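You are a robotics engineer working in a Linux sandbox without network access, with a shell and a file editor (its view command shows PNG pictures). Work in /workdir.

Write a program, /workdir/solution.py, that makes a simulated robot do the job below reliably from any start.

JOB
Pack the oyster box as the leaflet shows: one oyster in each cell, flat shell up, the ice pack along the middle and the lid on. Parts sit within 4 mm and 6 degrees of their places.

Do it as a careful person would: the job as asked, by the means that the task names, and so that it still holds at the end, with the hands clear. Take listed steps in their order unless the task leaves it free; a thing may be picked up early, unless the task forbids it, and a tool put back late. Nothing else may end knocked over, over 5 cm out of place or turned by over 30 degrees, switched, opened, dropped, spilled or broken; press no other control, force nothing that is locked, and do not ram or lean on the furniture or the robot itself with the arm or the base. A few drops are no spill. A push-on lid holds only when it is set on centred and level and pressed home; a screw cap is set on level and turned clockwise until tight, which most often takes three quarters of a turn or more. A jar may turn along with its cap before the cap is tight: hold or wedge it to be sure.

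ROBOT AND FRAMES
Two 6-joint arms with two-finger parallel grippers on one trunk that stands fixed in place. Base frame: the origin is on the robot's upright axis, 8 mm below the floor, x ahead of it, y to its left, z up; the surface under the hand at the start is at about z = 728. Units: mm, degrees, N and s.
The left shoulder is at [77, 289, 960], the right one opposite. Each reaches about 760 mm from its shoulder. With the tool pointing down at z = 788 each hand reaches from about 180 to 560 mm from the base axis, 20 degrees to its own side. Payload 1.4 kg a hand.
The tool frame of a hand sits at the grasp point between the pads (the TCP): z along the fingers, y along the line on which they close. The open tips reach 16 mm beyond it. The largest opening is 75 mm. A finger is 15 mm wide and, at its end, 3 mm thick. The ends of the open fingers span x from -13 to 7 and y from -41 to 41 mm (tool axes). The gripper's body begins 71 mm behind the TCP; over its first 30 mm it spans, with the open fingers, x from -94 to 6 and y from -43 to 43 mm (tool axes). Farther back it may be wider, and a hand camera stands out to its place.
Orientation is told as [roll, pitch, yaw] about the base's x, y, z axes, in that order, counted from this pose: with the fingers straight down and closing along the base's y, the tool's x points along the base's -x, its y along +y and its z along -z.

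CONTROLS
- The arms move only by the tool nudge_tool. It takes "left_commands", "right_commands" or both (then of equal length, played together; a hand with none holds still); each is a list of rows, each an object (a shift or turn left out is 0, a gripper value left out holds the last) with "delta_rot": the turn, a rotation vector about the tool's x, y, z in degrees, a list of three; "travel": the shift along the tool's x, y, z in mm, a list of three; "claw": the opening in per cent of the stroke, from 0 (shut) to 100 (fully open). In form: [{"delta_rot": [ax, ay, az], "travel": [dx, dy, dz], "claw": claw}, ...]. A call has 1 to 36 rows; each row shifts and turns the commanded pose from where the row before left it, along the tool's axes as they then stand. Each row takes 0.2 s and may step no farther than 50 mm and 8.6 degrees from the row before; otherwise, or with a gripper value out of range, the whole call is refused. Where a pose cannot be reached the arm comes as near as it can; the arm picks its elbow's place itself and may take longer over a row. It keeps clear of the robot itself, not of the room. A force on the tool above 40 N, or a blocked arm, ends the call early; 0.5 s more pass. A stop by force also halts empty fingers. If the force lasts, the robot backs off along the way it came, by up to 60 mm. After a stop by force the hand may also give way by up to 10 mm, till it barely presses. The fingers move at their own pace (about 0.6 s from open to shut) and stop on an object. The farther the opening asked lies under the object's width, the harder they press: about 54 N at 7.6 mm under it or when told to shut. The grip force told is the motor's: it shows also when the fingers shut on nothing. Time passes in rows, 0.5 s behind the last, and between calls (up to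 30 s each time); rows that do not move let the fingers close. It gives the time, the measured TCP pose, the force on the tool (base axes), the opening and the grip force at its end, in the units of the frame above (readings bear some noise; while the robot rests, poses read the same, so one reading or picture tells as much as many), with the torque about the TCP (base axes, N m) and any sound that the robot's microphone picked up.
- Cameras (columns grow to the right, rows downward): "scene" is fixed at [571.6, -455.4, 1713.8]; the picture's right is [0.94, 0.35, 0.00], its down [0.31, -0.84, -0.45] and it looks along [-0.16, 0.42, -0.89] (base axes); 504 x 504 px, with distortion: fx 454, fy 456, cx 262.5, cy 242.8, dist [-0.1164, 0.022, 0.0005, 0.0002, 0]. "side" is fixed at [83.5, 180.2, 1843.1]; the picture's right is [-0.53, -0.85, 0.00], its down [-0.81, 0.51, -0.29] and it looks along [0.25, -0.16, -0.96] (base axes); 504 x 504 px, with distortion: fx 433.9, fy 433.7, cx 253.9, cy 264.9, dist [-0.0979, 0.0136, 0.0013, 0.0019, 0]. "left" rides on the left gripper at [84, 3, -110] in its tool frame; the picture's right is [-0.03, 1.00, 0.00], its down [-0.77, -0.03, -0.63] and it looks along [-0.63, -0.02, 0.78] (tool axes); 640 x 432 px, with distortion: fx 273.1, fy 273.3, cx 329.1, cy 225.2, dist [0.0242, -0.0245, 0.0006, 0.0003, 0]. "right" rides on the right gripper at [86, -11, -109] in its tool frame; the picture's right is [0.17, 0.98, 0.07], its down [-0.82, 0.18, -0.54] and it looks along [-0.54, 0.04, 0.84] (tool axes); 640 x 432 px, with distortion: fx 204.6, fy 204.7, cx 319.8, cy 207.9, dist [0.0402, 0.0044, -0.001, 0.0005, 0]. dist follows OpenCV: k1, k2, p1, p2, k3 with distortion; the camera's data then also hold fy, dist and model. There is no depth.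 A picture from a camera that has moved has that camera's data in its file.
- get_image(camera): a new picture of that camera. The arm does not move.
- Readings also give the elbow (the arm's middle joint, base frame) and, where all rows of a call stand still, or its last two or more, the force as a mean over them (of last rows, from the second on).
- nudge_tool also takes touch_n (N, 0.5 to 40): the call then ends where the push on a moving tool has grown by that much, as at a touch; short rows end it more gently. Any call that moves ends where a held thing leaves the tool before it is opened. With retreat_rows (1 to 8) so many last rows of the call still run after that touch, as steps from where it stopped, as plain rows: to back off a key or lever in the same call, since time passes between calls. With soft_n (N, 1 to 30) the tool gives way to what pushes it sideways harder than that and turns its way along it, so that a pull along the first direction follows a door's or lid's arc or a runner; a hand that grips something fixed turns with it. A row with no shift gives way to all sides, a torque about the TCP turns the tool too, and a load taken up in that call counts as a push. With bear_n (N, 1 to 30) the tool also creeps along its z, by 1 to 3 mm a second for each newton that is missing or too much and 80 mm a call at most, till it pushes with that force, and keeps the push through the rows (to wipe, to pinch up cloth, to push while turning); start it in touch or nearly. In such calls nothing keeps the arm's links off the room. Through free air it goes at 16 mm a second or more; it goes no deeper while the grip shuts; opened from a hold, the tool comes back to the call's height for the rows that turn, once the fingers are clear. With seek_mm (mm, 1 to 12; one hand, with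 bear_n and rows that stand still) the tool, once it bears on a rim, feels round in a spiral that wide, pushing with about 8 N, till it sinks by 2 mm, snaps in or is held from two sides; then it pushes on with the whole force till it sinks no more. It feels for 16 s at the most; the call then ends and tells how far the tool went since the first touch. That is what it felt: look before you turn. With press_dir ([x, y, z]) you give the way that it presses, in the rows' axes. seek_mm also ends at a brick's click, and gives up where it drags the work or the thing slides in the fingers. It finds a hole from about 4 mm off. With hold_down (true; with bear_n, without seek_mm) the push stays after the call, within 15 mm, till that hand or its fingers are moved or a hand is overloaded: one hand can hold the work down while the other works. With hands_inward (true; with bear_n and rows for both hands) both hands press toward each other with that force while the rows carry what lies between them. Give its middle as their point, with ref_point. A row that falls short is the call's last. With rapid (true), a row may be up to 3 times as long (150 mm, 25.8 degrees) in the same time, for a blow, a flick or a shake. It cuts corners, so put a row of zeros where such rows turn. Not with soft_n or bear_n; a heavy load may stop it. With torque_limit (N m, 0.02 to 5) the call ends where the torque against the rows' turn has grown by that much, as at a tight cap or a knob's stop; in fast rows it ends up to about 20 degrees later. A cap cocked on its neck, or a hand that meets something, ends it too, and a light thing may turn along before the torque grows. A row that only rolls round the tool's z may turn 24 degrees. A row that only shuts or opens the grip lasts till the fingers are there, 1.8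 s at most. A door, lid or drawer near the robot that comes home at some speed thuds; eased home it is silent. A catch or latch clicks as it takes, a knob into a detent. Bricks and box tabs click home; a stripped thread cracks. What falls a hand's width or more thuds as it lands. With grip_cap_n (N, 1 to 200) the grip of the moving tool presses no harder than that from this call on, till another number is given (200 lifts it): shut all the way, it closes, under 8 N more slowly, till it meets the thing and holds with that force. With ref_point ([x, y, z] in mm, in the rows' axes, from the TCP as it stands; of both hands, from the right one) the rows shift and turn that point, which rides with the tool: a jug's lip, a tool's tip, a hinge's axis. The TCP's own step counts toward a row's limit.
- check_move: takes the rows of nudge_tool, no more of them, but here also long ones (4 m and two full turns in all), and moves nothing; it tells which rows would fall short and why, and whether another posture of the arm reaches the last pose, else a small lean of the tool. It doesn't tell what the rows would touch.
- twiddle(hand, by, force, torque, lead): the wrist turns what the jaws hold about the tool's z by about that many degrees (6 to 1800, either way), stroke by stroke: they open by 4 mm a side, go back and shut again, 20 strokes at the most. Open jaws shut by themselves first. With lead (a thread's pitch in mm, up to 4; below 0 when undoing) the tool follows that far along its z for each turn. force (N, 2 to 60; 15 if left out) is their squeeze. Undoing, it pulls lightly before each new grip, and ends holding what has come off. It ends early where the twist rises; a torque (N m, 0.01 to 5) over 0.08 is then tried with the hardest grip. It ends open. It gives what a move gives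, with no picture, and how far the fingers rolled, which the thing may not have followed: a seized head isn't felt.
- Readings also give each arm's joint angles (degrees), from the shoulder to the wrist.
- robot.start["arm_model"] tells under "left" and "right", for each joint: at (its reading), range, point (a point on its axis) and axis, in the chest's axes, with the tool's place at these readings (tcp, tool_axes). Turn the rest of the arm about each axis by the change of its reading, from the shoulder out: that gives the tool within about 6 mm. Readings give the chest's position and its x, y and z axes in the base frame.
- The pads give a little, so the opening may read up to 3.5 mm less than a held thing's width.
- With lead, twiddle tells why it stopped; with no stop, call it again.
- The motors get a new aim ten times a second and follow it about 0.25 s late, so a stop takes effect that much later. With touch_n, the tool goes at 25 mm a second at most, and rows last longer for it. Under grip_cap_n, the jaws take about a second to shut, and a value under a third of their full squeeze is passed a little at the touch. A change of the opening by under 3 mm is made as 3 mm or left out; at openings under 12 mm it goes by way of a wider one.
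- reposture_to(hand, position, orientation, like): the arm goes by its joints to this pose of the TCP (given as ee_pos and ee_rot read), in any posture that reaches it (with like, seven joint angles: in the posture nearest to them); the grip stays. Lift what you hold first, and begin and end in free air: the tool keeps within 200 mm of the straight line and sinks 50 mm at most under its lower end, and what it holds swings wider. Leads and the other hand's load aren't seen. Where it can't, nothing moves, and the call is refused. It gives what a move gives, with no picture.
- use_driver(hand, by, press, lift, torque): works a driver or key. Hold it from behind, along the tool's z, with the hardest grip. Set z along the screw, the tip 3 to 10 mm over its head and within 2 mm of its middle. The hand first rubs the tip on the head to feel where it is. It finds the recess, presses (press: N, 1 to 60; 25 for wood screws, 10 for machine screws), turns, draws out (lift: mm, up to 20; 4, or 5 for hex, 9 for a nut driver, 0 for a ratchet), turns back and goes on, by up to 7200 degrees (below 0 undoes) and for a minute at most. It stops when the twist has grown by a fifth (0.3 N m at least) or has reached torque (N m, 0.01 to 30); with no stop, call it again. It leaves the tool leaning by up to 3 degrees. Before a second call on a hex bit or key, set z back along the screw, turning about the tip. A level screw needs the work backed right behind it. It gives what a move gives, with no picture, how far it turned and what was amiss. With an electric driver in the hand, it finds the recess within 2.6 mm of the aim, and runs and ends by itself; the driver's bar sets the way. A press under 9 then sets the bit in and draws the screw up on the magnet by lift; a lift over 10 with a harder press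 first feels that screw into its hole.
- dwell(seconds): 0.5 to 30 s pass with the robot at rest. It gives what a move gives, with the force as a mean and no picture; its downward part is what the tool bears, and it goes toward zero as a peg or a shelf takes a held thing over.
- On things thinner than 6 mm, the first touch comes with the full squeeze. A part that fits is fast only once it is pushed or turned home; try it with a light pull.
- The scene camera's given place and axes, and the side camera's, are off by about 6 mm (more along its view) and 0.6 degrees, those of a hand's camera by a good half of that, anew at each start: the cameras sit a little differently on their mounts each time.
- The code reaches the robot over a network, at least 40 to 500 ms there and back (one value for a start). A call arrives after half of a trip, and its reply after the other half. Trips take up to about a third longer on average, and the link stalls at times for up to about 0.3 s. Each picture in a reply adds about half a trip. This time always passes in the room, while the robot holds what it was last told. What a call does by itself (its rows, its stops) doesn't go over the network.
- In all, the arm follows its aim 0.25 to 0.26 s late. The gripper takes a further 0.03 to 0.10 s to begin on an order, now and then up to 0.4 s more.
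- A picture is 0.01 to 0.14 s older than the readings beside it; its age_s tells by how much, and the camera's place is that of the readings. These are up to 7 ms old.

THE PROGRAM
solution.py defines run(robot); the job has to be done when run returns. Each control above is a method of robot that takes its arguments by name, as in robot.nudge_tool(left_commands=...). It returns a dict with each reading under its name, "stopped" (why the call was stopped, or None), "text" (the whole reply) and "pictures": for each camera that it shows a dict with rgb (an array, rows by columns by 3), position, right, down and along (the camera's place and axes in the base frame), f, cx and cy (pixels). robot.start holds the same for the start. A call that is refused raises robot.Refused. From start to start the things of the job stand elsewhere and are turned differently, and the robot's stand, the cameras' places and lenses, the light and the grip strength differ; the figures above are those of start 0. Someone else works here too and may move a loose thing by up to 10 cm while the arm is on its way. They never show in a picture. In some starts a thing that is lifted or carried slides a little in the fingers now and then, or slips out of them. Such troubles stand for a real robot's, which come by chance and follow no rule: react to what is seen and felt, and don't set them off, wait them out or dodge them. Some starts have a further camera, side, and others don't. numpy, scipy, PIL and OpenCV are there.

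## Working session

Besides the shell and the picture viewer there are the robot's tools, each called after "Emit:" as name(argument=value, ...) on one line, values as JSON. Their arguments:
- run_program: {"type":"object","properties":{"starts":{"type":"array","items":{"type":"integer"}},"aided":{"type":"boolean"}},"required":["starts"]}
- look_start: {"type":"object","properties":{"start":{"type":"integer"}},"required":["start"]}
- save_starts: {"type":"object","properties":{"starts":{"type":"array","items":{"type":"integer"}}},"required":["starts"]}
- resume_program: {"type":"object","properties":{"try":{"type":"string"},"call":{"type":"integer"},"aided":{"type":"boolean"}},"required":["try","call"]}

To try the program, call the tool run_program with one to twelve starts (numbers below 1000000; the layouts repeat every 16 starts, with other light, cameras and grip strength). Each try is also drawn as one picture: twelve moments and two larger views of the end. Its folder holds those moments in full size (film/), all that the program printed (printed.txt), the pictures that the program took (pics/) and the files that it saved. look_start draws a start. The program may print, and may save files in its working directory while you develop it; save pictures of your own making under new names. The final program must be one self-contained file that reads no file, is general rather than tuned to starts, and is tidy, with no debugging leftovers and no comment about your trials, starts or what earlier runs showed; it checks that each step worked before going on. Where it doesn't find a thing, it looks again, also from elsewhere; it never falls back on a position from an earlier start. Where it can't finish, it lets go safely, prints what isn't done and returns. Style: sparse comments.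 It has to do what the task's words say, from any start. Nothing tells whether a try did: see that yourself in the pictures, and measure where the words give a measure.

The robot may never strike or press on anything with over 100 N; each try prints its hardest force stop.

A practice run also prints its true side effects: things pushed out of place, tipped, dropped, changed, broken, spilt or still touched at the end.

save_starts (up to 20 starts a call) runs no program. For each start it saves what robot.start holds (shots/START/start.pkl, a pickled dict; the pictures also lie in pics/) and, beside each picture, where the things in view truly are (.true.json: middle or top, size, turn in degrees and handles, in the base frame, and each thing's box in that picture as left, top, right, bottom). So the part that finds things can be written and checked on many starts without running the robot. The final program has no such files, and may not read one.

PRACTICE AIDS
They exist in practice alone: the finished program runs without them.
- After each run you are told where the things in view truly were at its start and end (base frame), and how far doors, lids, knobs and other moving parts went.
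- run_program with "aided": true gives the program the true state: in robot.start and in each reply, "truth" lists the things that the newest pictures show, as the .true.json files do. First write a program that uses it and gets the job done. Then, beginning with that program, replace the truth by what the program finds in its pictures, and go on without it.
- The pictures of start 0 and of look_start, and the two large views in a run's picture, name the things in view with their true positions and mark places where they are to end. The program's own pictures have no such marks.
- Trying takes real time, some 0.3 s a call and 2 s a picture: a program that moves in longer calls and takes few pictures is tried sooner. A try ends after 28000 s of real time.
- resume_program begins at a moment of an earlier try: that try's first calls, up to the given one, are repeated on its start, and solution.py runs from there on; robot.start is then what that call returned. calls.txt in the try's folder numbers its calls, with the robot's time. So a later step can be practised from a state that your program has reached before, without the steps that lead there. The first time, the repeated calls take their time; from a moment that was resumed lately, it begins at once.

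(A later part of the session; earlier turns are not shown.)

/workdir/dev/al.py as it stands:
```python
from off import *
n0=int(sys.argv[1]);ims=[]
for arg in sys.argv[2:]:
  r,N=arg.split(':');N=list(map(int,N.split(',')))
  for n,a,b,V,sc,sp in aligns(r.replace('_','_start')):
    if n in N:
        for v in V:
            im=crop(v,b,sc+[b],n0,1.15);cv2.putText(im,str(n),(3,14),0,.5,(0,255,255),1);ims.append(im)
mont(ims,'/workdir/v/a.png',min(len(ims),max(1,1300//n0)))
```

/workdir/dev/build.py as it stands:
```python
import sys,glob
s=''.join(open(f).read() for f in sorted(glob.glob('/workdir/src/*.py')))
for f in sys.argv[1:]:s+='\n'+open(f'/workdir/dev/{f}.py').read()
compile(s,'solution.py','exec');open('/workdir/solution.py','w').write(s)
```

Emit:
run_program(starts=[78], aided=true)

```text
start 78: the program ran to its end; ended at 670 s after 258 calls; force stops 0; side effects: none; picture: runs/036_start78/film.png
truly, at the start (base frame, mm): oyster box middle [450.0, 105.0, 758.0], turned -139.0 degrees; long divider middle [599.0, 390.0, 751.0], turned -103.0 degrees; short divider middle [635.0, 381.0, 751.0], turned 77.0 degrees; short divider middle [671.0, 373.0, 751.0], turned 77.0 degrees; cupped oyster middle [392.0, -157.0, 746.0], turned 75.0 degrees; cupped oyster middle [377.0, -224.0, 746.0], turned 123.0 degrees; cupped oyster middle [357.0, -314.0, 746.0], turned 86.0 degrees; cupped oyster middle [299.0, -109.0, 746.0], turned 39.0 degrees; cupped oyster middle [280.0, -188.0, 746.0], turned 33.0 degrees; cupped oyster middle [258.0, -267.0, 746.0], turned 27.0 degrees; ice pack middle [575.0, -222.0, 732.0], turned 168.0 degrees; box lid middle [451.0, 437.0, 738.0], turned -99.0 degrees; ice pan middle [322.0, -206.0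, 732.0], turned -108.0 degrees
truly, at the end (base frame, mm): oyster box middle [446.0, 107.0, 758.0], turned -139.0 degrees; long divider middle [446.0, 107.0, 748.0], turned 41.0 degrees; short divider middle [415.0, 79.0, 748.0], turned 131.0 degrees; short divider middle [478.0, 134.0, 748.0], turned -49.0 degrees; cupped oyster middle [392.0, -157.0, 746.0], turned 75.0 degrees; cupped oyster middle [377.0, -224.0, 746.0], turned 123.0 degrees; cupped oyster middle [357.0, -314.0, 746.0], turned 86.0 degrees; cupped oyster middle [299.0, -109.0, 746.0], turned 39.0 degrees; cupped oyster middle [280.0, -188.0, 746.0], turned 33.0 degrees; cupped oyster middle [258.0, -267.0, 746.0], turned 27.0 degrees; ice pack middle [575.0, -222.0, 732.0], turned 168.0 degrees; box lid middle [427.0, 449.0, 738.0], turned -107.0 degrees; ice pan middle [322.0, -206.0, 732.0], turned -108.0 degrees; yellow gift tin middle [218.0, -757.0, 733.0], turned -15.0 degrees; divider block middle [634.0, 380.0, 733.0], turned -104.0 degrees
Trying again: the short divider does not go back into the block.
```

```bash
cd /workdir/dev; grep "GRIP\|SAY" ../runs/036_start78/out.txt | cut -c1-140; python3 build.py hooks x_1; rm -rf old/src_035; cp -r ../src old/src_037
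```

```text
80 t219  GRIP left long divider [599. 389. 731.] x0 p10 r0 to [450. 104. 729.]
117 t330  GRIP left short divider [637. 383. 731.] x23 p5 r8 to [417.  74. 729.]
133 t372   SAY forced put back
150 t422 SAY Trying again: the short divider does not go back into the block.
183 t503  GRIP left lid [451. 436. 722.] x0 p-5 r0 to [427. 448. 722.]
198 t543  GRIP left block [641. 377. 723.] x77 p-10 r0 to [581. 353. 723.]
210 t565  GRIP left short divider [613. 341. 731.] x23 p-20 r-4 to [480. 132. 728.]
243 t636 GRIP left block [581. 358. 722.] x77 p-15 r0 to [635. 380. 722.]
```

Emit:
run_program(starts=[79,80,81,82,83,84,85,86,87,88])

```text
start 79: the program ran to its end; ended at 1108 s after 368 calls; force stops 0; side effects: none; picture: runs/037_start79/film.png
truly, at the start (base frame, mm): oyster box middle [329.0, 238.0, 746.0], turned -168.0 degrees; long divider middle [387.0, 578.0, 740.0], turned -102.0 degrees; short divider middle [425.0, 559.0, 740.0], turned 83.0 degrees; short divider middle [458.0, 555.0, 740.0], turned 83.0 degrees; cupped oyster middle [371.0, 43.0, 736.0], turned -156.0 degrees; cupped oyster middle [394.0, -47.0, 736.0], turned 27.0 degrees; cupped oyster middle [413.0, -163.0, 736.0], turned -143.0 degrees; cupped oyster middle [287.0, 10.0, 736.0], turned -42.0 degrees; cupped oyster middle [291.0, -82.0, 736.0], turned 6.0 degrees; cupped oyster middle [320.0, -149.0, 736.0], turned -72.0 degrees; ice pack middle [631.0, -110.0, 722.0], turned 2.0 degrees; box lid middle [208.0, 511.0, 728.0], turned -72.0 degrees; ice pan middle [350.0, -62.0, 722.0], turned -78.0 degrees; leaflet middle [605.0, 198.0, 838.0], turned -77.0 degrees; divider block middle [425.0, 559.0, 723.0], turned -97.0 degrees
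truly, at the end (base frame, mm): oyster box middle [300.0, 290.0, 746.0], turned -179.0 degrees; long divider middle [301.0, 291.0, 737.0], turned -179.0 degrees; short divider middle [416.0, 523.0, 750.0], turned 83.0 degrees; short divider middle [340.0, 292.0, 737.0], turned -89.0 degrees; cupped oyster middle [371.0, 43.0, 736.0], turned -156.0 degrees; cupped oyster middle [394.0, -47.0, 736.0], turned 27.0 degrees; cupped oyster middle [413.0, -163.0, 736.0], turned -143.0 degrees; cupped oyster middle [287.0, 10.0, 736.0], turned -42.0 degrees; cupped oyster middle [291.0, -82.0, 736.0], turned 6.0 degrees; cupped oyster middle [320.0, -149.0, 736.0], turned -72.0 degrees; ice pack middle [631.0, -110.0, 722.0], turned 2.0 degrees; box lid middle [206.0, 525.0, 728.0], turned -74.0 degrees; divider block middle [424.0, 559.0, 723.0], turned -97.0 degrees; yellow gift tin middle [546.0, -631.0, 725.0], turned -6.0 degrees
Trying again: one end of the short divider caught on the rim.
Trying again: one end of the short divider caught on the rim.
Trying again: one end of the short divider caught on the rim.
Trying again: one end of the short divider caught on the rim.
Trying again: one end of the short divider caught on the rim.
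Trying again: one end of the short divider caught on the rim.
Trying again: the short divider is not in the fingers as it was.
Trying again: the short divider is not in the fingers as it was.
Trying again: the short divider is not in the fingers as it was.
Trying again: the short divider is not in the fingers as it was.
Trying again: the short divider is not in the fingers as it was.

start 80: the program ran to its end; ended at 1075 s after 455 calls; force stops 0; side effects: none; picture: runs/037_start80/film.png
truly, at the start (base frame, mm): oyster box middle [394.0, 88.0, 763.0], turned 166.0 degrees; long divider middle [554.0, 348.0, 757.0], turned -101.0 degrees; short divider middle [590.0, 341.0, 757.0], turned 79.0 degrees; short divider middle [625.0, 334.0, 757.0], turned 79.0 degrees; cupped oyster middle [371.0, -134.0, 752.0], turned 101.0 degrees; cupped oyster middle [352.0, -214.0, 752.0], turned 51.0 degrees; cupped oyster middle [311.0, -285.0, 752.0], turned 19.0 degrees; cupped oyster middle [283.0, -98.0, 752.0], turned 19.0 degrees; cupped oyster middle [249.0, -181.0, 752.0], turned 19.0 degrees; cupped oyster middle [227.0, -263.0, 752.0], turned -131.0 degrees; ice pack middle [560.0, -279.0, 737.0], turned 97.0 degrees; box lid middle [406.0, 375.0, 743.0], turned -104.0 degrees; ice pan middle [302.0, -196.0, 738.0], turned -110.0 degrees
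truly, at the end (base frame, mm): oyster box middle [390.0, 100.0, 763.0], turned 166.0 degrees; long divider middle [390.0, 100.0, 754.0], turned 166.0 degrees; short divider middle [350.0, 110.0, 754.0], turned 76.0 degrees; short divider middle [431.0, 90.0, 754.0], turned -104.0 degrees; cupped oyster middle [403.0, 151.0, 747.0], turned -14.0 degrees; cupped oyster middle [458.0, 29.0, 747.0], turned -13.0 degrees; cupped oyster middle [296.0, 69.0, 747.0], turned -15.0 degrees; cupped oyster middle [322.0, 171.0, 747.0], turned -16.0 degrees; cupped oyster middle [377.0, 49.0, 747.0], turned -15.0 degrees; cupped oyster middle [484.0, 129.0, 747.0], turned -16.0 degrees; ice pack middle [390.0, 101.0, 783.0], turned 166.0 degrees; box lid middle [391.0, 100.0, 805.0], turned 166.0 degrees; ice pan middle [302.0, -196.0, 738.0], turned -110.0 degrees; divider block middle [592.0, 341.0, 739.0], turned -101.0 degrees; yellow gift tin middle [187.0, -786.0, 739.0], turned -13.0 degrees

start 81: the program ran to its end; ended at 1512 s after 575 calls; force stops 0; side effects: none; picture: runs/037_start81/film.png
truly, at the start (base frame, mm): oyster box middle [472.0, 80.0, 755.0], turned -178.0 degrees; long divider middle [629.0, 352.0, 748.0], turned -104.0 degrees; short divider middle [666.0, 343.0, 748.0], turned 76.0 degrees; short divider middle [702.0, 333.0, 748.0], turned 76.0 degrees; cupped oyster middle [429.0, -122.0, 743.0], turned -162.0 degrees; cupped oyster middle [411.0, -224.0, 743.0], turned -82.0 degrees; cupped oyster middle [389.0, -297.0, 743.0], turned -66.0 degrees; cupped oyster middle [330.0, -128.0, 743.0], turned -102.0 degrees; cupped oyster middle [307.0, -205.0, 743.0], turned 81.0 degrees; cupped oyster middle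 [277.0, -294.0, 743.0], turned -83.0 degrees; ice pack middle [571.0, -294.0, 728.0], turned -74.0 degrees; box lid middle [467.0, 395.0, 734.0], turned -103.0 degrees; ice pan middle [364.0, -206.0, 728.0], turned -102.0 degrees
truly, at the end (base frame, mm): oyster box middle [447.0, 112.0, 755.0], turned 169.0 degrees; long divider middle [447.0, 112.0, 745.0], turned 169.0 degrees; short divider middle [490.0, 104.0, 745.0], turned -101.0 degrees; short divider middle [405.0, 121.0, 745.0], turned 78.0 degrees; cupped oyster middle [437.0, 58.0, 738.0], turned -11.0 degrees; cupped oyster middle [459.0, 165.0, 738.0], turned -12.0 degrees; cupped oyster middle [372.0, 182.0, 738.0], turned -12.0 degrees; cupped oyster middle [351.0, 75.0, 738.0], turned -12.0 degrees; ice pack middle [446.0, 112.0, 775.0], turned -11.0 degrees; box lid middle [446.0, 113.0, 798.0], turned 169.0 degrees; ice pan middle [364.0, -206.0, 728.0], turned -102.0 degrees; yellow gift tin middle [301.0, -831.0, 729.0], turned -71.0 degrees

start 82: the program ran to its end; ended at 1591 s after 543 calls; force stops 0; side effects: none; picture: runs/037_start82/film.png
truly, at the start (base frame, mm): oyster box middle [419.0, 125.0, 761.0], turned -91.0 degrees; long divider middle [624.0, 442.0, 747.0], turned -92.0 degrees; short divider middle [672.0, 441.0, 755.0], turned 88.0 degrees; short divider middle [708.0, 439.0, 755.0], turned 88.0 degrees; cupped oyster middle [481.0, -124.0, 751.0], turned -123.0 degrees; cupped oyster middle [460.0, -200.0, 751.0], turned -147.0 degrees; cupped oyster middle [439.0, -289.0, 751.0], turned 120.0 degrees; cupped oyster middle [378.0, -96.0, 751.0], turned -180.0 degrees; cupped oyster middle [361.0, -176.0, 751.0], turned 105.0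 degrees; cupped oyster middle [326.0, -280.0, 751.0], turned -160.0 degrees; ice pack middle [702.0, -209.0, 736.0], turned -121.0 degrees; box lid middle [464.0, 415.0, 742.0], turned -81.0 degrees; ice pan middle [393.0, -201.0, 737.0], turned -103.0 degrees
truly, at the end (base frame, mm): oyster box middle [412.0, 131.0, 761.0], turned -91.0 degrees; long divider middle [412.0, 131.0, 752.0], turned -91.0 degrees; short divider middle [412.0, 90.0, 752.0], turned -1.0 degrees; short divider middle [413.0, 171.0, 752.0], turned 179.0 degrees; cupped oyster middle [461.0, 49.0, 746.0], turned -91.0 degrees; cupped oyster middle [360.0, 130.0, 746.0], turned -91.0 degrees; cupped oyster middle [464.0, 212.0, 746.0], turned -90.0 degrees; cupped oyster middle [462.0, 130.0, 746.0], turned -91.0 degrees; cupped oyster middle [362.0, 212.0, 746.0], turned -90.0 degrees; cupped oyster middle [360.0, 49.0, 746.0], turned -89.0 degrees; ice pack middle [412.0, 128.0, 780.0], turned -90.0 degrees; box lid middle [411.0, 130.0, 802.0], turned 89.0 degrees; ice pan middle [393.0, -201.0, 737.0], turned -103.0 degrees; yellow gift tin middle [302.0, -829.0, 738.0], turned -65.0 degrees; divider block middle [673.0, 436.0, 738.0], turned -92.0 degrees
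Trying again: the block is not where it was.
Trying again: the right arm was stopped: stopped in row 9 (right hand): the held thing left the tool; the commanded pose is now the measured one.
Trying again: the right arm was stopped: stopped in row 8 (right hand): the held thing left the tool; the commanded pose is now the measured one.

start 83: the program ran to its end; ended at 1489 s after 539 calls; force stops 0; side effects: none; picture: runs/037_start83/film.png
truly, at the start (base frame, mm): oyster box middle [343.0, 253.0, 746.0], turned -168.0 degrees; long divider middle [375.0, 563.0, 739.0], turned -84.0 degrees; short divider middle [410.0, 566.0, 739.0], turned 96.0 degrees; short divider middle [445.0, 570.0, 739.0], turned 96.0 degrees; cupped oyster middle [399.0, 33.0, 735.0], turned -57.0 degrees; cupped oyster middle [403.0, -29.0, 735.0], turned -80.0 degrees; cupped oyster middle [414.0, -124.0, 735.0], turned -100.0 degrees; cupped oyster middle [291.0, 24.0, 735.0], turned 146.0 degrees; cupped oyster middle [318.0, -83.0, 735.0], turned -72.0 degrees; cupped oyster middle [327.0, -149.0, 735.0], turned 134.0 degrees; ice pack middle [590.0, -35.0, 721.0], turned 111.0 degrees; box lid middle [215.0, 547.0, 727.0], turned -83.0 degrees; ice pan middle [360.0, -56.0, 721.0], turned -76.0 degrees; divider block middle [410.0, 566.0, 722.0], turned -84.0 degrees; leaflet middle [643.0, 342.0, 836.0], turned -79.0 degrees
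truly, at the end (base frame, mm): oyster box middle [330.0, 263.0, 746.0], turned -165.0 degrees; long divider middle [330.0, 263.0, 736.0], turned -165.0 degrees; short divider middle [291.0, 252.0, 736.0], turned -75.0 degrees; short divider middle [369.0, 273.0, 736.0], turned -75.0 degrees; cupped oyster middle [265.0, 193.0, 730.0], turned -164.0 degrees; cupped oyster middle [395.0, 332.0, 730.0], turned -166.0 degrees; cupped oyster middle [422.0, 235.0, 730.0], turned -166.0 degrees; cupped oyster middle [239.0, 291.0, 730.0], turned -165.0 degrees; cupped oyster middle [345.0, 214.0, 730.0], turned -165.0 degrees; cupped oyster middle [316.0, 312.0, 730.0], turned -165.0 degrees; ice pack middle [329.0, 263.0, 765.0], turned 15.0 degrees; box lid middle [330.0, 263.0, 786.0], turned -165.0 degrees; divider block middle [412.0, 567.0, 722.0], turned -84.0 degrees; yellow gift tin middle [483.0, -639.0, 723.0], turned 37.0 degrees; leaflet middle [643.0, 342.0, 836.0], turned -79.0 degrees
Trying again: one end of the short divider caught on the rim.
Trying again: the left hand came down on something.
Trying again: the left arm was stopped: stopped in row 9 (left hand): the held thing left the tool; the commanded pose is now the measured one.
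Trying again: the ice pack is not in the fingers as it was.
Trying again: the left arm was stopped: stopped in row 7 (left hand): the held thing left the tool; the commanded pose is now the measured one.

start 84: the program ran to its end; ended at 1396 s after 443 calls; force stops 0; side effects: none; picture: runs/037_start84/film.png
truly, at the start (base frame, mm): oyster box middle [476.0, 128.0, 750.0], turned -7.0 degrees; long divider middle [574.0, 465.0, 744.0], turned -89.0 degrees; short divider middle [610.0, 465.0, 744.0], turned 91.0 degrees; short divider middle [646.0, 465.0, 744.0], turned 91.0 degrees; cupped oyster middle [525.0, -121.0, 738.0], turned 18.0 degrees; cupped oyster middle [495.0, -184.0, 738.0], turned 62.0 degrees; cupped oyster middle [500.0, -266.0, 738.0], turned -12.0 degrees; cupped oyster middle [412.0, -92.0, 738.0], turned 41.0 degrees; cupped oyster middle [394.0, -162.0, 738.0], turned -163.0 degrees; cupped oyster middle [377.0, -255.0, 738.0], turned -89.0 degrees; ice pack middle [728.0, -130.0, 725.0], turned 160.0 degrees; box lid middle [425.0, 452.0, 731.0], turned 91.0 degrees; yellow gift tin middle [453.0, -725.0, 727.0], turned 18.0 degrees; ice pan middle [447.0, -173.0, 724.0], turned -102.0 degrees
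truly, at the end (base frame, mm): oyster box middle [503.0, 103.0, 750.0], turned -29.0 degrees; long divider middle [504.0, 103.0, 741.0], turned -29.0 degrees; short divider middle [468.0, 123.0, 741.0], turned 61.0 degrees; short divider middle [539.0, 84.0, 741.0], turned -119.0 degrees; cupped oyster middle [525.0, -121.0, 738.0], turned 18.0 degrees; cupped oyster middle [495.0, -184.0, 738.0], turned 62.0 degrees; cupped oyster middle [500.0, -266.0, 738.0], turned -12.0 degrees; cupped oyster middle [372.0, 26.0, 729.0], turned 71.0 degrees; cupped oyster middle [394.0, -162.0, 738.0], turned -163.0 degrees; cupped oyster middle [377.0, -255.0, 738.0], turned -89.0 degrees; ice pack middle [728.0, -130.0, 725.0], turned 160.0 degrees; box lid middle [401.0, 451.0, 731.0], turned 83.0 degrees; yellow gift tin middle [453.0, -725.0, 727.0], turned 18.0 degrees; divider block middle [609.0, 462.0, 726.0], turned -90.0 degrees; ice pan middle [447.0, -173.0, 724.0], turned -102.0 degrees
Trying again: the left arm was stopped: stopped in row 14 (left hand): the held thing left the tool; the commanded pose is now the measured one.
Trying again: the box is not where it was.
Trying again: the box was not found.
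Trying again: the box was not found.
Trying again: the box was not found.
Trying again: the box was not found.
Trying again: the box was not found.
Trying again: the box was not found.

start 85: the program ran to its end; ended at 1242 s after 502 calls; force stops 0; side effects: none; picture: runs/037_start85/film.png
truly, at the start (base frame, mm): oyster box middle [350.0, 322.0, 761.0], turned 99.0 degrees; long divider middle [341.0, 602.0, 755.0], turned -89.0 degrees; short divider middle [375.0, 603.0, 755.0], turned 91.0 degrees; short divider middle [409.0, 604.0, 755.0], turned 91.0 degrees; cupped oyster middle [366.0, 39.0, 750.0], turned -77.0 degrees; cupped oyster middle [397.0, -47.0, 750.0], turned 81.0 degrees; cupped oyster middle [430.0, -99.0, 750.0], turned -91.0 degrees; cupped oyster middle [277.0, 23.0, 750.0], turned -161.0 degrees; cupped oyster middle [290.0, -67.0, 750.0], turned -18.0 degrees; cupped oyster middle [327.0, -158.0, 750.0], turned -134.0 degrees; ice pack middle [663.0, -4.0, 737.0], turned -133.0 degrees; box lid middle [148.0, 596.0, 742.0], turned -71.0 degrees; ice pan middle [344.0, -51.0, 737.0], turned -74.0 degrees; divider block middle [375.0, 603.0, 738.0], turned -89.0 degrees; leaflet middle [623.0, 453.0, 853.0], turned -73.0 degrees
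truly, at the end (base frame, mm): oyster box middle [342.0, 316.0, 761.0], turned 99.0 degrees; long divider middle [342.0, 317.0, 752.0], turned 99.0 degrees; short divider middle [336.0, 354.0, 752.0], turned 9.0 degrees; short divider middle [348.0, 279.0, 752.0], turned 9.0 degrees; cupped oyster middle [389.0, 326.0, 745.0], turned -81.0 degrees; cupped oyster middle [378.0, 400.0, 745.0], turned -81.0 degrees; cupped oyster middle [295.0, 309.0, 745.0], turned -81.0 degrees; cupped oyster middle [283.0, 385.0, 745.0], turned -81.0 degrees; cupped oyster middle [402.0, 247.0, 745.0], turned -82.0 degrees; ice pack middle [343.0, 317.0, 779.0], turned -81.0 degrees; box lid middle [343.0, 317.0, 799.0], turned 99.0 degrees; divider block middle [373.0, 603.0, 738.0], turned -89.0 degrees; yellow gift tin middle [459.0, -599.0, 740.0], turned 8.0 degrees; leaflet middle [623.0, 453.0, 853.0], turned -73.0 degrees; blue gift box left inner wall middle [517.0, -756.0, 729.0], turned to 0.0 degrees (shut 90.0, open 0.0)
truly, parts that move: blue gift box left inner wall turns from 90 (shut) to 0 (open) degrees: 0 at the start, 0 to 0 on the way, 0 at the end

start 86: the program ran to its end; ended at 1354 s after 543 calls; force stops 0; side effects: none; picture: runs/037_start86/film.png
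truly, at the start (base frame, mm): oyster box middle [437.0, 142.0, 743.0], turned -173.0 degrees; long divider middle [542.0, 415.0, 737.0], turned -102.0 degrees; short divider middle [574.0, 408.0, 737.0], turned 78.0 degrees; short divider middle [607.0, 401.0, 737.0], turned 78.0 degrees; cupped oyster middle [367.0, -126.0, 734.0], turned -87.0 degrees; cupped oyster middle [367.0, -215.0, 734.0], turned -159.0 degrees; cupped oyster middle [343.0, -305.0, 734.0], turned 168.0 degrees; cupped oyster middle [270.0, -130.0, 734.0], turned -90.0 degrees; cupped oyster middle [251.0, -217.0, 734.0], turned -17.0 degrees; cupped oyster middle [228.0, -319.0, 734.0], turned -120.0 degrees; ice pack middle [597.0, -197.0, 720.0], turned 81.0 degrees; box lid middle [378.0, 481.0, 725.0], turned -102.0 degrees; ice pan middle [309.0, -223.0, 721.0], turned -97.0 degrees; divider block middle [574.0, 408.0, 721.0], turned -102.0 degrees; leaflet middle [739.0, 154.0, 836.0], turned -95.0 degrees
truly, at the end (base frame, mm): oyster box middle [428.0, 156.0, 743.0], turned -174.0 degrees; long divider middle [428.0, 157.0, 735.0], turned -175.0 degrees; short divider middle [466.0, 160.0, 735.0], turned -84.0 degrees; short divider middle [390.0, 153.0, 735.0], turned 96.0 degrees; cupped oyster middle [500.0, 211.0, 728.0], turned 4.0 degrees; cupped oyster middle [347.0, 195.0, 728.0], turned 10.0 degrees; cupped oyster middle [356.0, 100.0, 728.0], turned 5.0 degrees; cupped oyster middle [422.0, 206.0, 728.0], turned 7.0 degrees; cupped oyster middle [509.0, 119.0, 728.0], turned 7.0 degrees; cupped oyster middle [433.0, 110.0, 728.0], turned 6.0 degrees; ice pack middle [427.0, 156.0, 761.0], turned 5.0 degrees; box lid middle [428.0, 157.0, 782.0], turned -174.0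 degrees; ice pan middle [309.0, -227.0, 721.0], turned -97.0 degrees; divider block middle [574.0, 408.0, 721.0], turned -102.0 degrees; yellow gift tin middle [273.0, -812.0, 723.0], turned 43.0 degrees
Trying again: the oyster is not where it was.

start 87: the program ran to its end; ended at 1437 s after 573 calls; force stops 0; side effects: none; picture: runs/037_start87/film.png
truly, at the start (base frame, mm): oyster box middle [395.0, 243.0, 755.0], turned 124.0 degrees; long divider middle [506.0, 578.0, 748.0], turned -66.0 degrees; short divider middle [541.0, 593.0, 748.0], turned 114.0 degrees; short divider middle [575.0, 609.0, 748.0], turned 114.0 degrees; cupped oyster middle [481.0, 4.0, 743.0], turned -83.0 degrees; cupped oyster middle [507.0, -85.0, 743.0], turned -65.0 degrees; cupped oyster middle [490.0, -170.0, 743.0], turned -127.0 degrees; cupped oyster middle [395.0, -9.0, 743.0], turned 151.0 degrees; cupped oyster middle [401.0, -91.0, 743.0], turned 115.0 degrees; cupped oyster middle [384.0, -181.0, 743.0], turned -85.0 degrees; ice pack middle [731.0, -45.0, 728.0], turned -148.0 degrees; box lid middle [308.0, 565.0, 735.0], turned 106.0 degrees; ice pan middle [444.0, -95.0, 728.0], turned -81.0 degrees; yellow gift tin middle [574.0, -632.0, 730.0], turned -35.0 degrees; divider block middle [541.0, 593.0, 730.0], turned -66.0 degrees
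truly, at the end (base frame, mm): oyster box middle [388.0, 242.0, 755.0], turned 124.0 degrees; long divider middle [388.0, 242.0, 745.0], turned -56.0 degrees; short divider middle [412.0, 206.0, 745.0], turned -146.0 degrees; short divider middle [364.0, 278.0, 745.0], turned -146.0 degrees; cupped oyster middle [433.0, 272.0, 738.0], turned -56.0 degrees; cupped oyster middle [343.0, 212.0, 738.0], turned -55.0 degrees; cupped oyster middle [390.0, 139.0, 738.0], turned -57.0 degrees; cupped oyster middle [384.0, 345.0, 738.0], turned -56.0 degrees; cupped oyster middle [293.0, 284.0, 738.0], turned -56.0 degrees; cupped oyster middle [482.0, 200.0, 738.0], turned -56.0 degrees; ice pack middle [388.0, 242.0, 776.0], turned 124.0 degrees; box lid middle [388.0, 242.0, 799.0], turned -56.0 degrees; divider block middle [542.0, 590.0, 730.0], turned -66.0 degrees; yellow gift tin middle [574.0, -632.0, 730.0], turned -35.0 degrees
Trying again: the oyster is not where it was.

start 88: the program ran to its end; ended at 1271 s after 463 calls; force stops 0; side effects: none; picture: runs/037_start88/film.png
truly, at the start (base frame, mm): oyster box middle [367.0, 100.0, 744.0], turned 11.0 degrees; long divider middle [460.0, 364.0, 738.0], turned -83.0 degrees; short divider middle [492.0, 383.0, 738.0], turned 96.0 degrees; short divider middle [525.0, 387.0, 738.0], turned 96.0 degrees; cupped oyster middle [443.0, -87.0, 734.0], turned -125.0 degrees; cupped oyster middle [427.0, -189.0, 734.0], turned -68.0 degrees; cupped oyster middle [469.0, -256.0, 734.0], turned -50.0 degrees; cupped oyster middle [324.0, -105.0, 734.0], turned -51.0 degrees; cupped oyster middle [322.0, -185.0, 734.0], turned 103.0 degrees; cupped oyster middle [321.0, -298.0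, 734.0], turned 84.0 degrees; ice pack middle [556.0, -108.0, 720.0], turned -78.0 degrees; box lid middle [286.0, 390.0, 725.0], turned -83.0 degrees; ice pan middle [387.0, -194.0, 721.0], turned -82.0 degrees; divider block middle [492.0, 383.0, 721.0], turned -84.0 degrees; leaflet middle [713.0, 130.0, 836.0], turned -90.0 degrees
truly, at the end (base frame, mm): oyster box middle [358.0, 114.0, 744.0], turned 11.0 degrees; long divider middle [357.0, 115.0, 735.0], turned -169.0 degrees; short divider middle [320.0, 107.0, 735.0], turned -79.0 degrees; short divider middle [395.0, 122.0, 735.0], turned -79.0 degrees; cupped oyster middle [290.0, 50.0, 728.0], turned 13.0 degrees; cupped oyster middle [368.0, 66.0, 728.0], turned 12.0 degrees; cupped oyster middle [443.0, 83.0, 728.0], turned 12.0 degrees; cupped oyster middle [349.0, 164.0, 728.0], turned 12.0 degrees; cupped oyster middle [423.0, 178.0, 728.0], turned 12.0 degrees; ice pack middle [357.0, 114.0, 762.0], turned 11.0 degrees; box lid middle [357.0, 114.0, 783.0], turned -169.0 degrees; divider block middle [493.0, 384.0, 721.0], turned -84.0 degrees; ice pan middle [387.0, -194.0, 721.0], turned -82.0 degrees
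```

```bash
cd /workdir/runs/037_start79; grep -n "GRIP\|SAY\|PUT" out.txt | cut -c1-150; awk 'NR>=1' out.txt | sed -n '/GRIP left short/,$p' | head -120 | cut -c1-150
```

```text
2:80 t235  GRIP left long divider [389. 577. 721.] x0 p0 r0 to [329. 238. 720.]
10:89 t288  PUT long divider
45:112 t344  GRIP left short divider [460. 556. 722.] x-21 p-5 r0 to [360. 247. 720.]
52:120 t367  PUT short divider
97:153 t453  GRIP left short divider [432. 570. 722.] x-21 p-5 r0 to [285. 238. 719.]
106:163 t482  PUT short divider
117:174 t513 SAY Trying again: one end of the short divider caught on the rim.
125:179 t527  PUT short divider
137:190 t558 SAY Trying again: one end of the short divider caught on the rim.
145:195 t576  PUT short divider
156:207 t611 SAY Trying again: one end of the short divider caught on the rim.
164:212 t627  PUT short divider
175:223 t659 SAY Trying again: one end of the short divider caught on the rim.
183:228 t674  PUT short divider
184:228 t674   PUT short divider
207:245 t724  GRIP left short divider [425. 559. 721.] x-21 p-5 r0 to [276. 251. 719.]
217:253 t738  PUT short divider
230:264 t769 SAY Trying again: one end of the short divider caught on the rim.
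238:269 t782  PUT short divider
249:280 t815 SAY Trying again: one end of the short divider caught on the rim.
257:285 t828  PUT short divider
282:307 t892 SAY Trying again: the short divider is not in the fingers as it was.
290:312 t910  PUT short divider
294:320 t935 SAY Trying again: the short divider is not in the fingers as it was.
301:324 t947  PUT short divider
302:324 t947   PUT short divider
306:329 t969 SAY Trying again: the short divider is not in the fingers as it was.
313:334 t985  PUT short divider
317:343 t1024 SAY Trying again: the short divider is not in the fingers as it was.
324:348 t1043  PUT short divider
329:356 t1068 SAY Trying again: the short divider is not in the fingers as it was.
341:356 t1068 PUT short divider
112 t344  GRIP left short divider [460. 556. 722.] x-21 p-5 r0 to [360. 247. 720.]
115 t357   align#18 short divider 0.99 147 [-5.3  4.1  0.  -0.   0.  -4.1]
116 t360   steer [-7.4 -5.4 20.7|0.1 0.1 4.1] -> [0.1 -0.3 -0.6|-0.5 0.0 -0.1]
117 t360   align#19 short divider 0.98 315 [-2.   0.1  0.2 -0.   0.  -0. ]
118 t363   steer [-0.6 -2.0 21.4|-0.6 -0.0 -0.0] -> [-0.9 -0.3 -1.3|-0.1 -0.1 0.1]
119 t364   gap 0.0 -> 3.1 F 58
120 t367  steer [-0.8 0.4 -29.8|-0.3 -0.1 0.2] -> [1.0 0.1 1.4|-0.5 -0.4 0.1]
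120 t367  PUT short divider
126 t387   align#20 box 0.92 837 [-1.2 -0.5 -1.7 -0.3 -0.1  0. ]
126 t387   align#21 short divider 0.72 182 [-0.1  0.3  1.2 -0.4 -1.  -0.2]
126 t387   align#22 short divider 0.93 159 [15.8 -0.3  5.6  0.2  5.8  0.4]
127 t391   steer [-8.1 21.2 6.7|0.7 0.6 0.2] -> [0.6 0.3 -0.5|-0.0 0.0 0.3]
128 t393   steer [0.6 0.3 11.5|-0.0 0.0 0.3] -> [0.8 0.8 0.2|-0.2 0.1 0.3]
129 t398   traced [3.6 -1.6 0.8|-0.7 -0.7 0.2]
129 t398   height 45.3
131 t398   align#23 box 0.92 843 [-0.9  5.  -1.6 -0.5 -0.2  0.9]
131 t398   align#24 short divider 0.92 158 [-0.2  0.  -0.4 -0.   0.2  0. ]
131 t398   align#25 short divider 0.92 158 [-0. -0. -0. -0.  0.  0.]
132 t401   steer [1.3 1.0 4.6|-0.8 -0.6 -0.7] -> [0.5 0.0 0.3|-0.2 0.1 0.0]
133 t409    traced [2.4 0.9 10.1|0.0 -0.6 0.3]
133 t409   wiggled [2.4 0.9 10.1|0.0 -0.6 0.3]
135 t409   align#26 box 0.91 847 [-2.2 -0.1 -1.  -0.4 -0.2  0.1]
135 t409   align#27 short divider 0.92 146 [ 0.1  0.  -0.  -0.   0.1  0. ]
135 t409   align#28 short divider 0.92 146 [ 0.  0. -0. -0. -0. -0.]
136 t412   steer [3.0 0.8 -8.0|0.0 -0.6 0.2] -> [-0.6 0.8 -1.9|-0.5 0.0 -0.1]
137 t414   steer [-0.6 0.8 -1.9|-0.5 0.0 -0.1] -> [1.4 -0.1 -1.9|-0.8 -0.4 -0.0]
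138 t422    traced [3.2 1.5 10.5|0.4 -0.5 0.2]
138 t422   wiggled [3.2 1.5 10.5|0.4 -0.5 0.2]
140 t422   align#29 box 0.90 846 [-1.8  0.2 -1.2 -0.4 -0.1  0.1]
140 t422   align#30 short divider 0.90 146 [-0.2 -0.  -0.   0.   0.1 -0.1]
140 t422   align#31 short divider 0.90 146 [-0.  0.  0.  0.  0. -0.]
141 t425   steer [3.2 0.4 -7.5|0.4 -0.4 -0.1] -> [-1.5 0.4 -0.8|0.0 0.3 0.2]
142 t433    traced [-0.9 1.1 -0.1|0.1 0.1 0.1]
142 t433   wiggled [-0.9 1.1 -0.1|0.1 0.1 0.1]
144 t433   align#32 box 0.90 827 [-2.4  0.9 -1.5 -0.3  0.1  0.1]
144 t433   align#33 short divider 0.91 136 [-0.6  0.1 -0.1  0.1 -0.  -0. ]
144 t433   align#34 short divider 0.91 136 [-0.3  0.   0.   0.   0.  -0. ]
145 t439    traced [0.3 0.4 2.1|-0.4 0.1 0.2]
145 t439   wiggled [0.3 0.4 2.1|-0.4 0.1 0.2]
145 t439   height 0.1
147 t443   press [-0. -0. -8.] moved [-0.0 -0.1 0.1|0.1 0.1 -0.1]
149 t443   align#35 box 0.90 822 [-1.8 -0.1 -1.5 -0.3  0.   0.2]
149 t443   align#36 box 0.93 820 [-0.2 -0.1 -0.3  0.   0.2 -0.1]
149 t443   align#37 short divider 0.94 112 [-0.  -0.  -0.1 -0.1  0.   0. ]
149 t443   align#38 short divider 0.94 112 [-0. -0. -0. -0. -0. -0.]
149 t443   RELEASE [-0.4  0.7  0.1  0.2 -0.1  0. ]
150 t446    gap 21.8 -> 22.1 F 0
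151 t448    steer [-0.2 -0.0 -22.0|0.0 0.0 0.0] -> [1.5 -0.3 0.8|-0.1 -0.1 0.0]
152 t451    steer [1.7 -0.3 -63.3|-0.1 -0.1 0.0] -> [0.1 0.4 0.8|-0.0 -0.1 0.0]
153 t453    gap 75.0 -> 75.0 F 0
153 t453 ck
153 t453  MISFIT 0.00 short divider [ 0.  0.  0. -0.  0.  0.]
153 t453  GRIP left short divider [432. 570. 722.] x-21 p-5 r0 to [285. 238. 719.]
157 t471   align#39 short divider 0.90 149 [-1.6 -5.4  0.  -0.  -0.   4. ]
157 t471   align#40 short divider 0.89 152 [-3.4 -0.   0.  -0.  -0.   0. ]
158 t474   steer [5.5 -1.5 19.1|-0.4 0.1 -3.9] -> [0.7 -0.3 -1.0|-0.1 -0.0 0.0]
159 t474   align#41 short divider 0.90 314 [-2.4 -0.2  0.  -0.  -0.   0.1]
160 t476   steer [0.7 -2.6 -1.0|-0.1 -0.2 -0.1] -> [0.3 -2.1 -0.0|0.1 0.2 -0.1]
161 t479   steer [0.3 -2.1 22.0|0.1 0.2 -0.1] -> [0.1 -0.1 -0.1|0.7 0.4 0.3]
162 t480   gap 0.0 -> 2.9 F 58
163 t482  steer [0.4 -0.3 -29.8|0.7 0.3 0.2] -> [-0.2 0.3 0.6|0.8 0.4 0.3]
163 t482  PUT short divider
169 t502   align#42 box 0.96 917 [-0.8  0.2 -0.7 -0.1 -0.6  0.2]
169 t502   align#43 short divider 0.88 183 [ 0.3  0.1 -1.1 -0.1 -0.3  0.1]
169 t502   align#44 short divider 0.87 184 [-3.4 -0.1  1.3  0.1  1.3  0.1]
170 t505   steer [1.1 -0.3 1.9|-4.3 -0.6 -0.0] -> [0.7 -0.6 -0.6|-0.0 0.0 -0.0]
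171 t508   steer [0.7 -0.6 11.4|-0.0 0.0 -0.0] -> [0.4 0.3 -0.5|-0.2 -0.0 0.0]
172 t513   traced [-0.4 5.5 4.4|2.2 0.0 0.5]
172 t513   height 49.0
174 t513   align#45 box 0.95 915 [-1.9  3.5 -0.4 -0.1 -0.5 -1.3]
174 t513   align#46 short divider 0.86 162 [-0.6  0.   0.6 -0.2 -2.5  0.2]
174 t513   align#47 short divider 0.86 164 [-5.8 -0.   0.2  0.1 -0.5  0. ]
174 t513 SAY Trying again: one end of the short divider caught on the rim.
174 t513 ck
174 t513  RECOVER short divider
175 t517   steer [0.0 -0.0 -23.9|0.0 0.0 0.0] -> [-0.9 -0.5 -1.4|0.1 0.1 -0.1]
179 t527     align#48 box 0.95 833 [-0.  0. -0.  0.  0.  0.]
179 t527    SEARCH box [319. 250. 714.] 0.95 833
179 t527   LOCATED box [319. 250. 714.]
179 t527 ck
179 t527  PUT short divider
185 t546   align#49 box 0.95 901 [-0.   1.1 -0.8 -0.  -0.7  0.2]
185 t546   align#50 short divider 0.88 155 [ 0.3 -0.1  0.1 -0.  -0.2 -0.1]
185 t546   align#51 short divider 0.88 154 [-1.3 -0.1  2.   0.1  2.2  0.2]
186 t550   steer [0.4 -2.4 2.9|-4.0 -0.6 -0.1] -> [-0.6 -0.7 0.2|-0.1 0.0 -0.2]
187 t552   steer [-0.6 -0.7 12.2|-0.1 0.0 -0.2] -> [-0.3 1.2 0.2|0.3 -0.2 -0.1]
188 t558   traced [0.5 2.5 5.0|1.8 -0.3 0.5]
188 t558   height 49.6
190 t558   align#52 box 0.86 892 [-1.7  2.  -2.1 -0.2  0.1 -0.7]
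190 t558   align#53 box 0.86 893 [-0. -0. -0. -0.  0.  0.]
190 t558   align#54 short divider 0.89 150 [-0.6  0.1  0.5 -0.1 -1.8  0.1]
190 t558   align#55 short divider 0.88 148 [-0.5 -0.   0.4  0.  -0.5 -0. ]
190 t558 SAY Trying again: one end of the short divider caught on the rim.
190 t558 ck
190 t558  RECOVER short divider
191 t562   steer [0.0 -0.0 -23.5|0.0 0.0 0.0] -> [-0.6 -0.4 -1.2|0.1 0.2 -0.1]
195 t576     align#56 box 0.98 868 [ 0.  0. -0.  0.  0. -0.]
195 t576    SEARCH box [318. 253. 714.] 0.98 868
195 t576   LOCATED box [318. 253. 714.]
195 t576 ck
195 t576  PUT short divider
202 t600   align#57 box 0.97 900 [ 0.   1.  -1.   0.  -0.6  0.2]
202 t600   align#58 short divider 0.89 163 [ 0.5 -0.   0.3 -0.  -0.  -0.1]
202 t600   align#59 short divider 0.85 158 [-0.7 -0.3  4.2  0.1  4.7  0.4]
203 t603   steer [1.8 -2.5 4.0|-4.3 -0.8 -0.0] -> [-0.4 0.4 0.4|0.1 -0.0 0.1]
204 t605   steer [-0.4 0.4 12.4|0.1 -0.0 0.1] -> [-1.2 1.2 -0.3|-0.1 0.2 0.3]
205 t611   traced [0.1 3.7 3.5|1.5 -0.2 0.1]
205 t611   height 48.1
207 t611   align#60 box 0.96 873 [-1.9  3.8 -0.8 -0.  -0.4 -1.4]
207 t611   align#61 short divider 0.90 156 [ 1.5  0.1  0.6 -0.  -2.2  0.1]
207 t611   align#62 short divider 0.90 153 [ 0.5 -0.   0.8  0.1 -0.9 -0. ]
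207 t611 SAY Trying again: one end of the short divider caught on the rim.
207 t611 ck
207 t611  RECOVER short divider
208 t615   steer [0.0 0.0 -25.4|0.0 0.0 0.0] -> [-0.5 -0.0 -0.3|-0.0 0.5 0.1]
212 t627     align#63 box 0.98 901 [-0. -0.  0. -0.  0.  0.]
212 t627    SEARCH box [316. 257. 713.] 0.98 901
212 t627   LOCATED box [316. 257. 713.]
212 t627 ck
212 t627  PUT short divider
```

View /workdir/runs/037_start79/film.png

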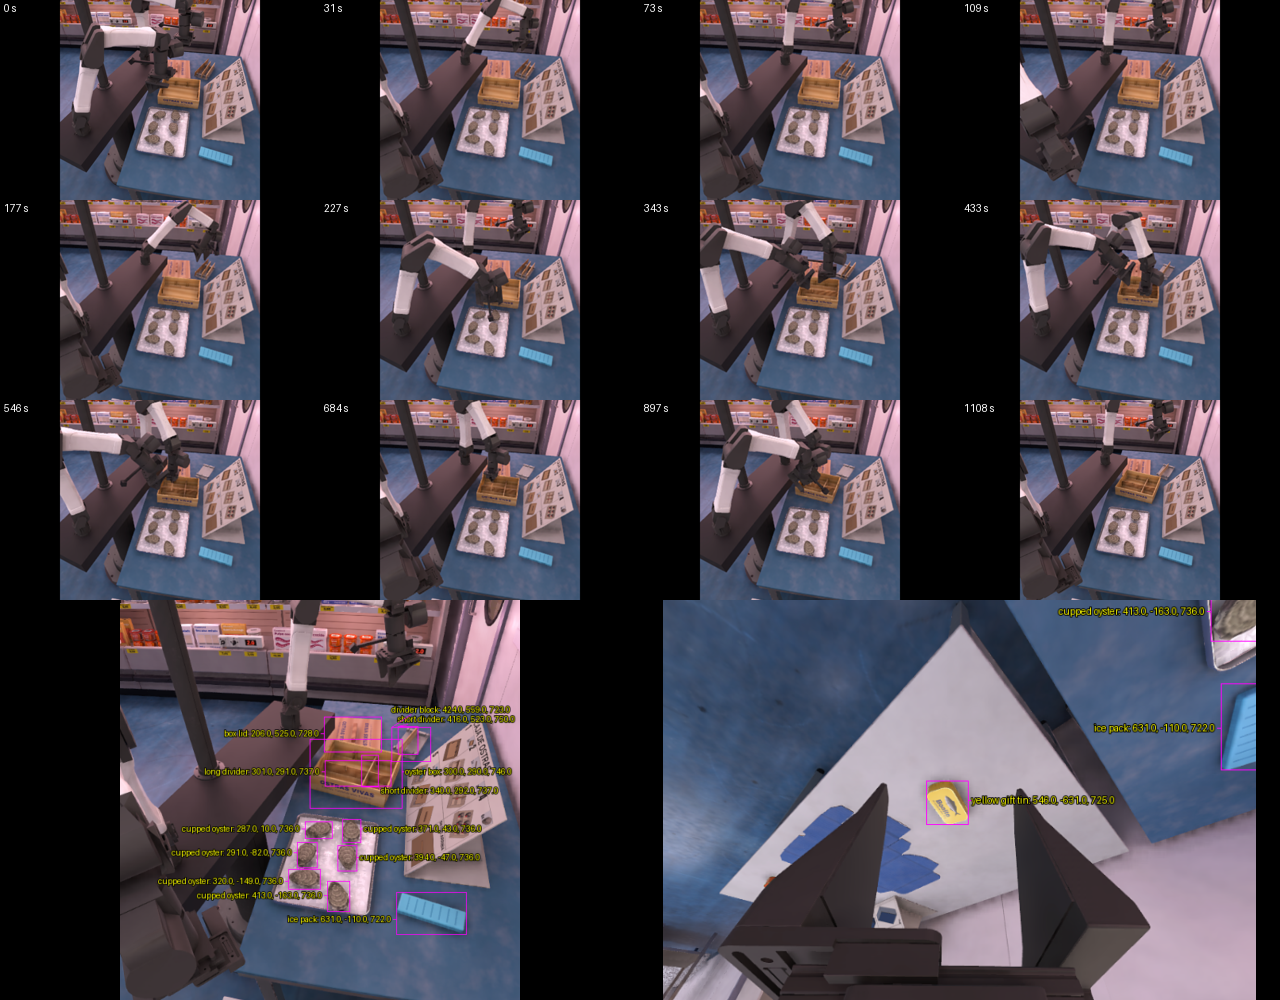

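```bash
cd /workdir/dev; export OMP_NUM_THREADS=1 OPENBLAS_NUM_THREADS=1; python3 al.py 640 037_79:43,46
```

```text
(no output)
```

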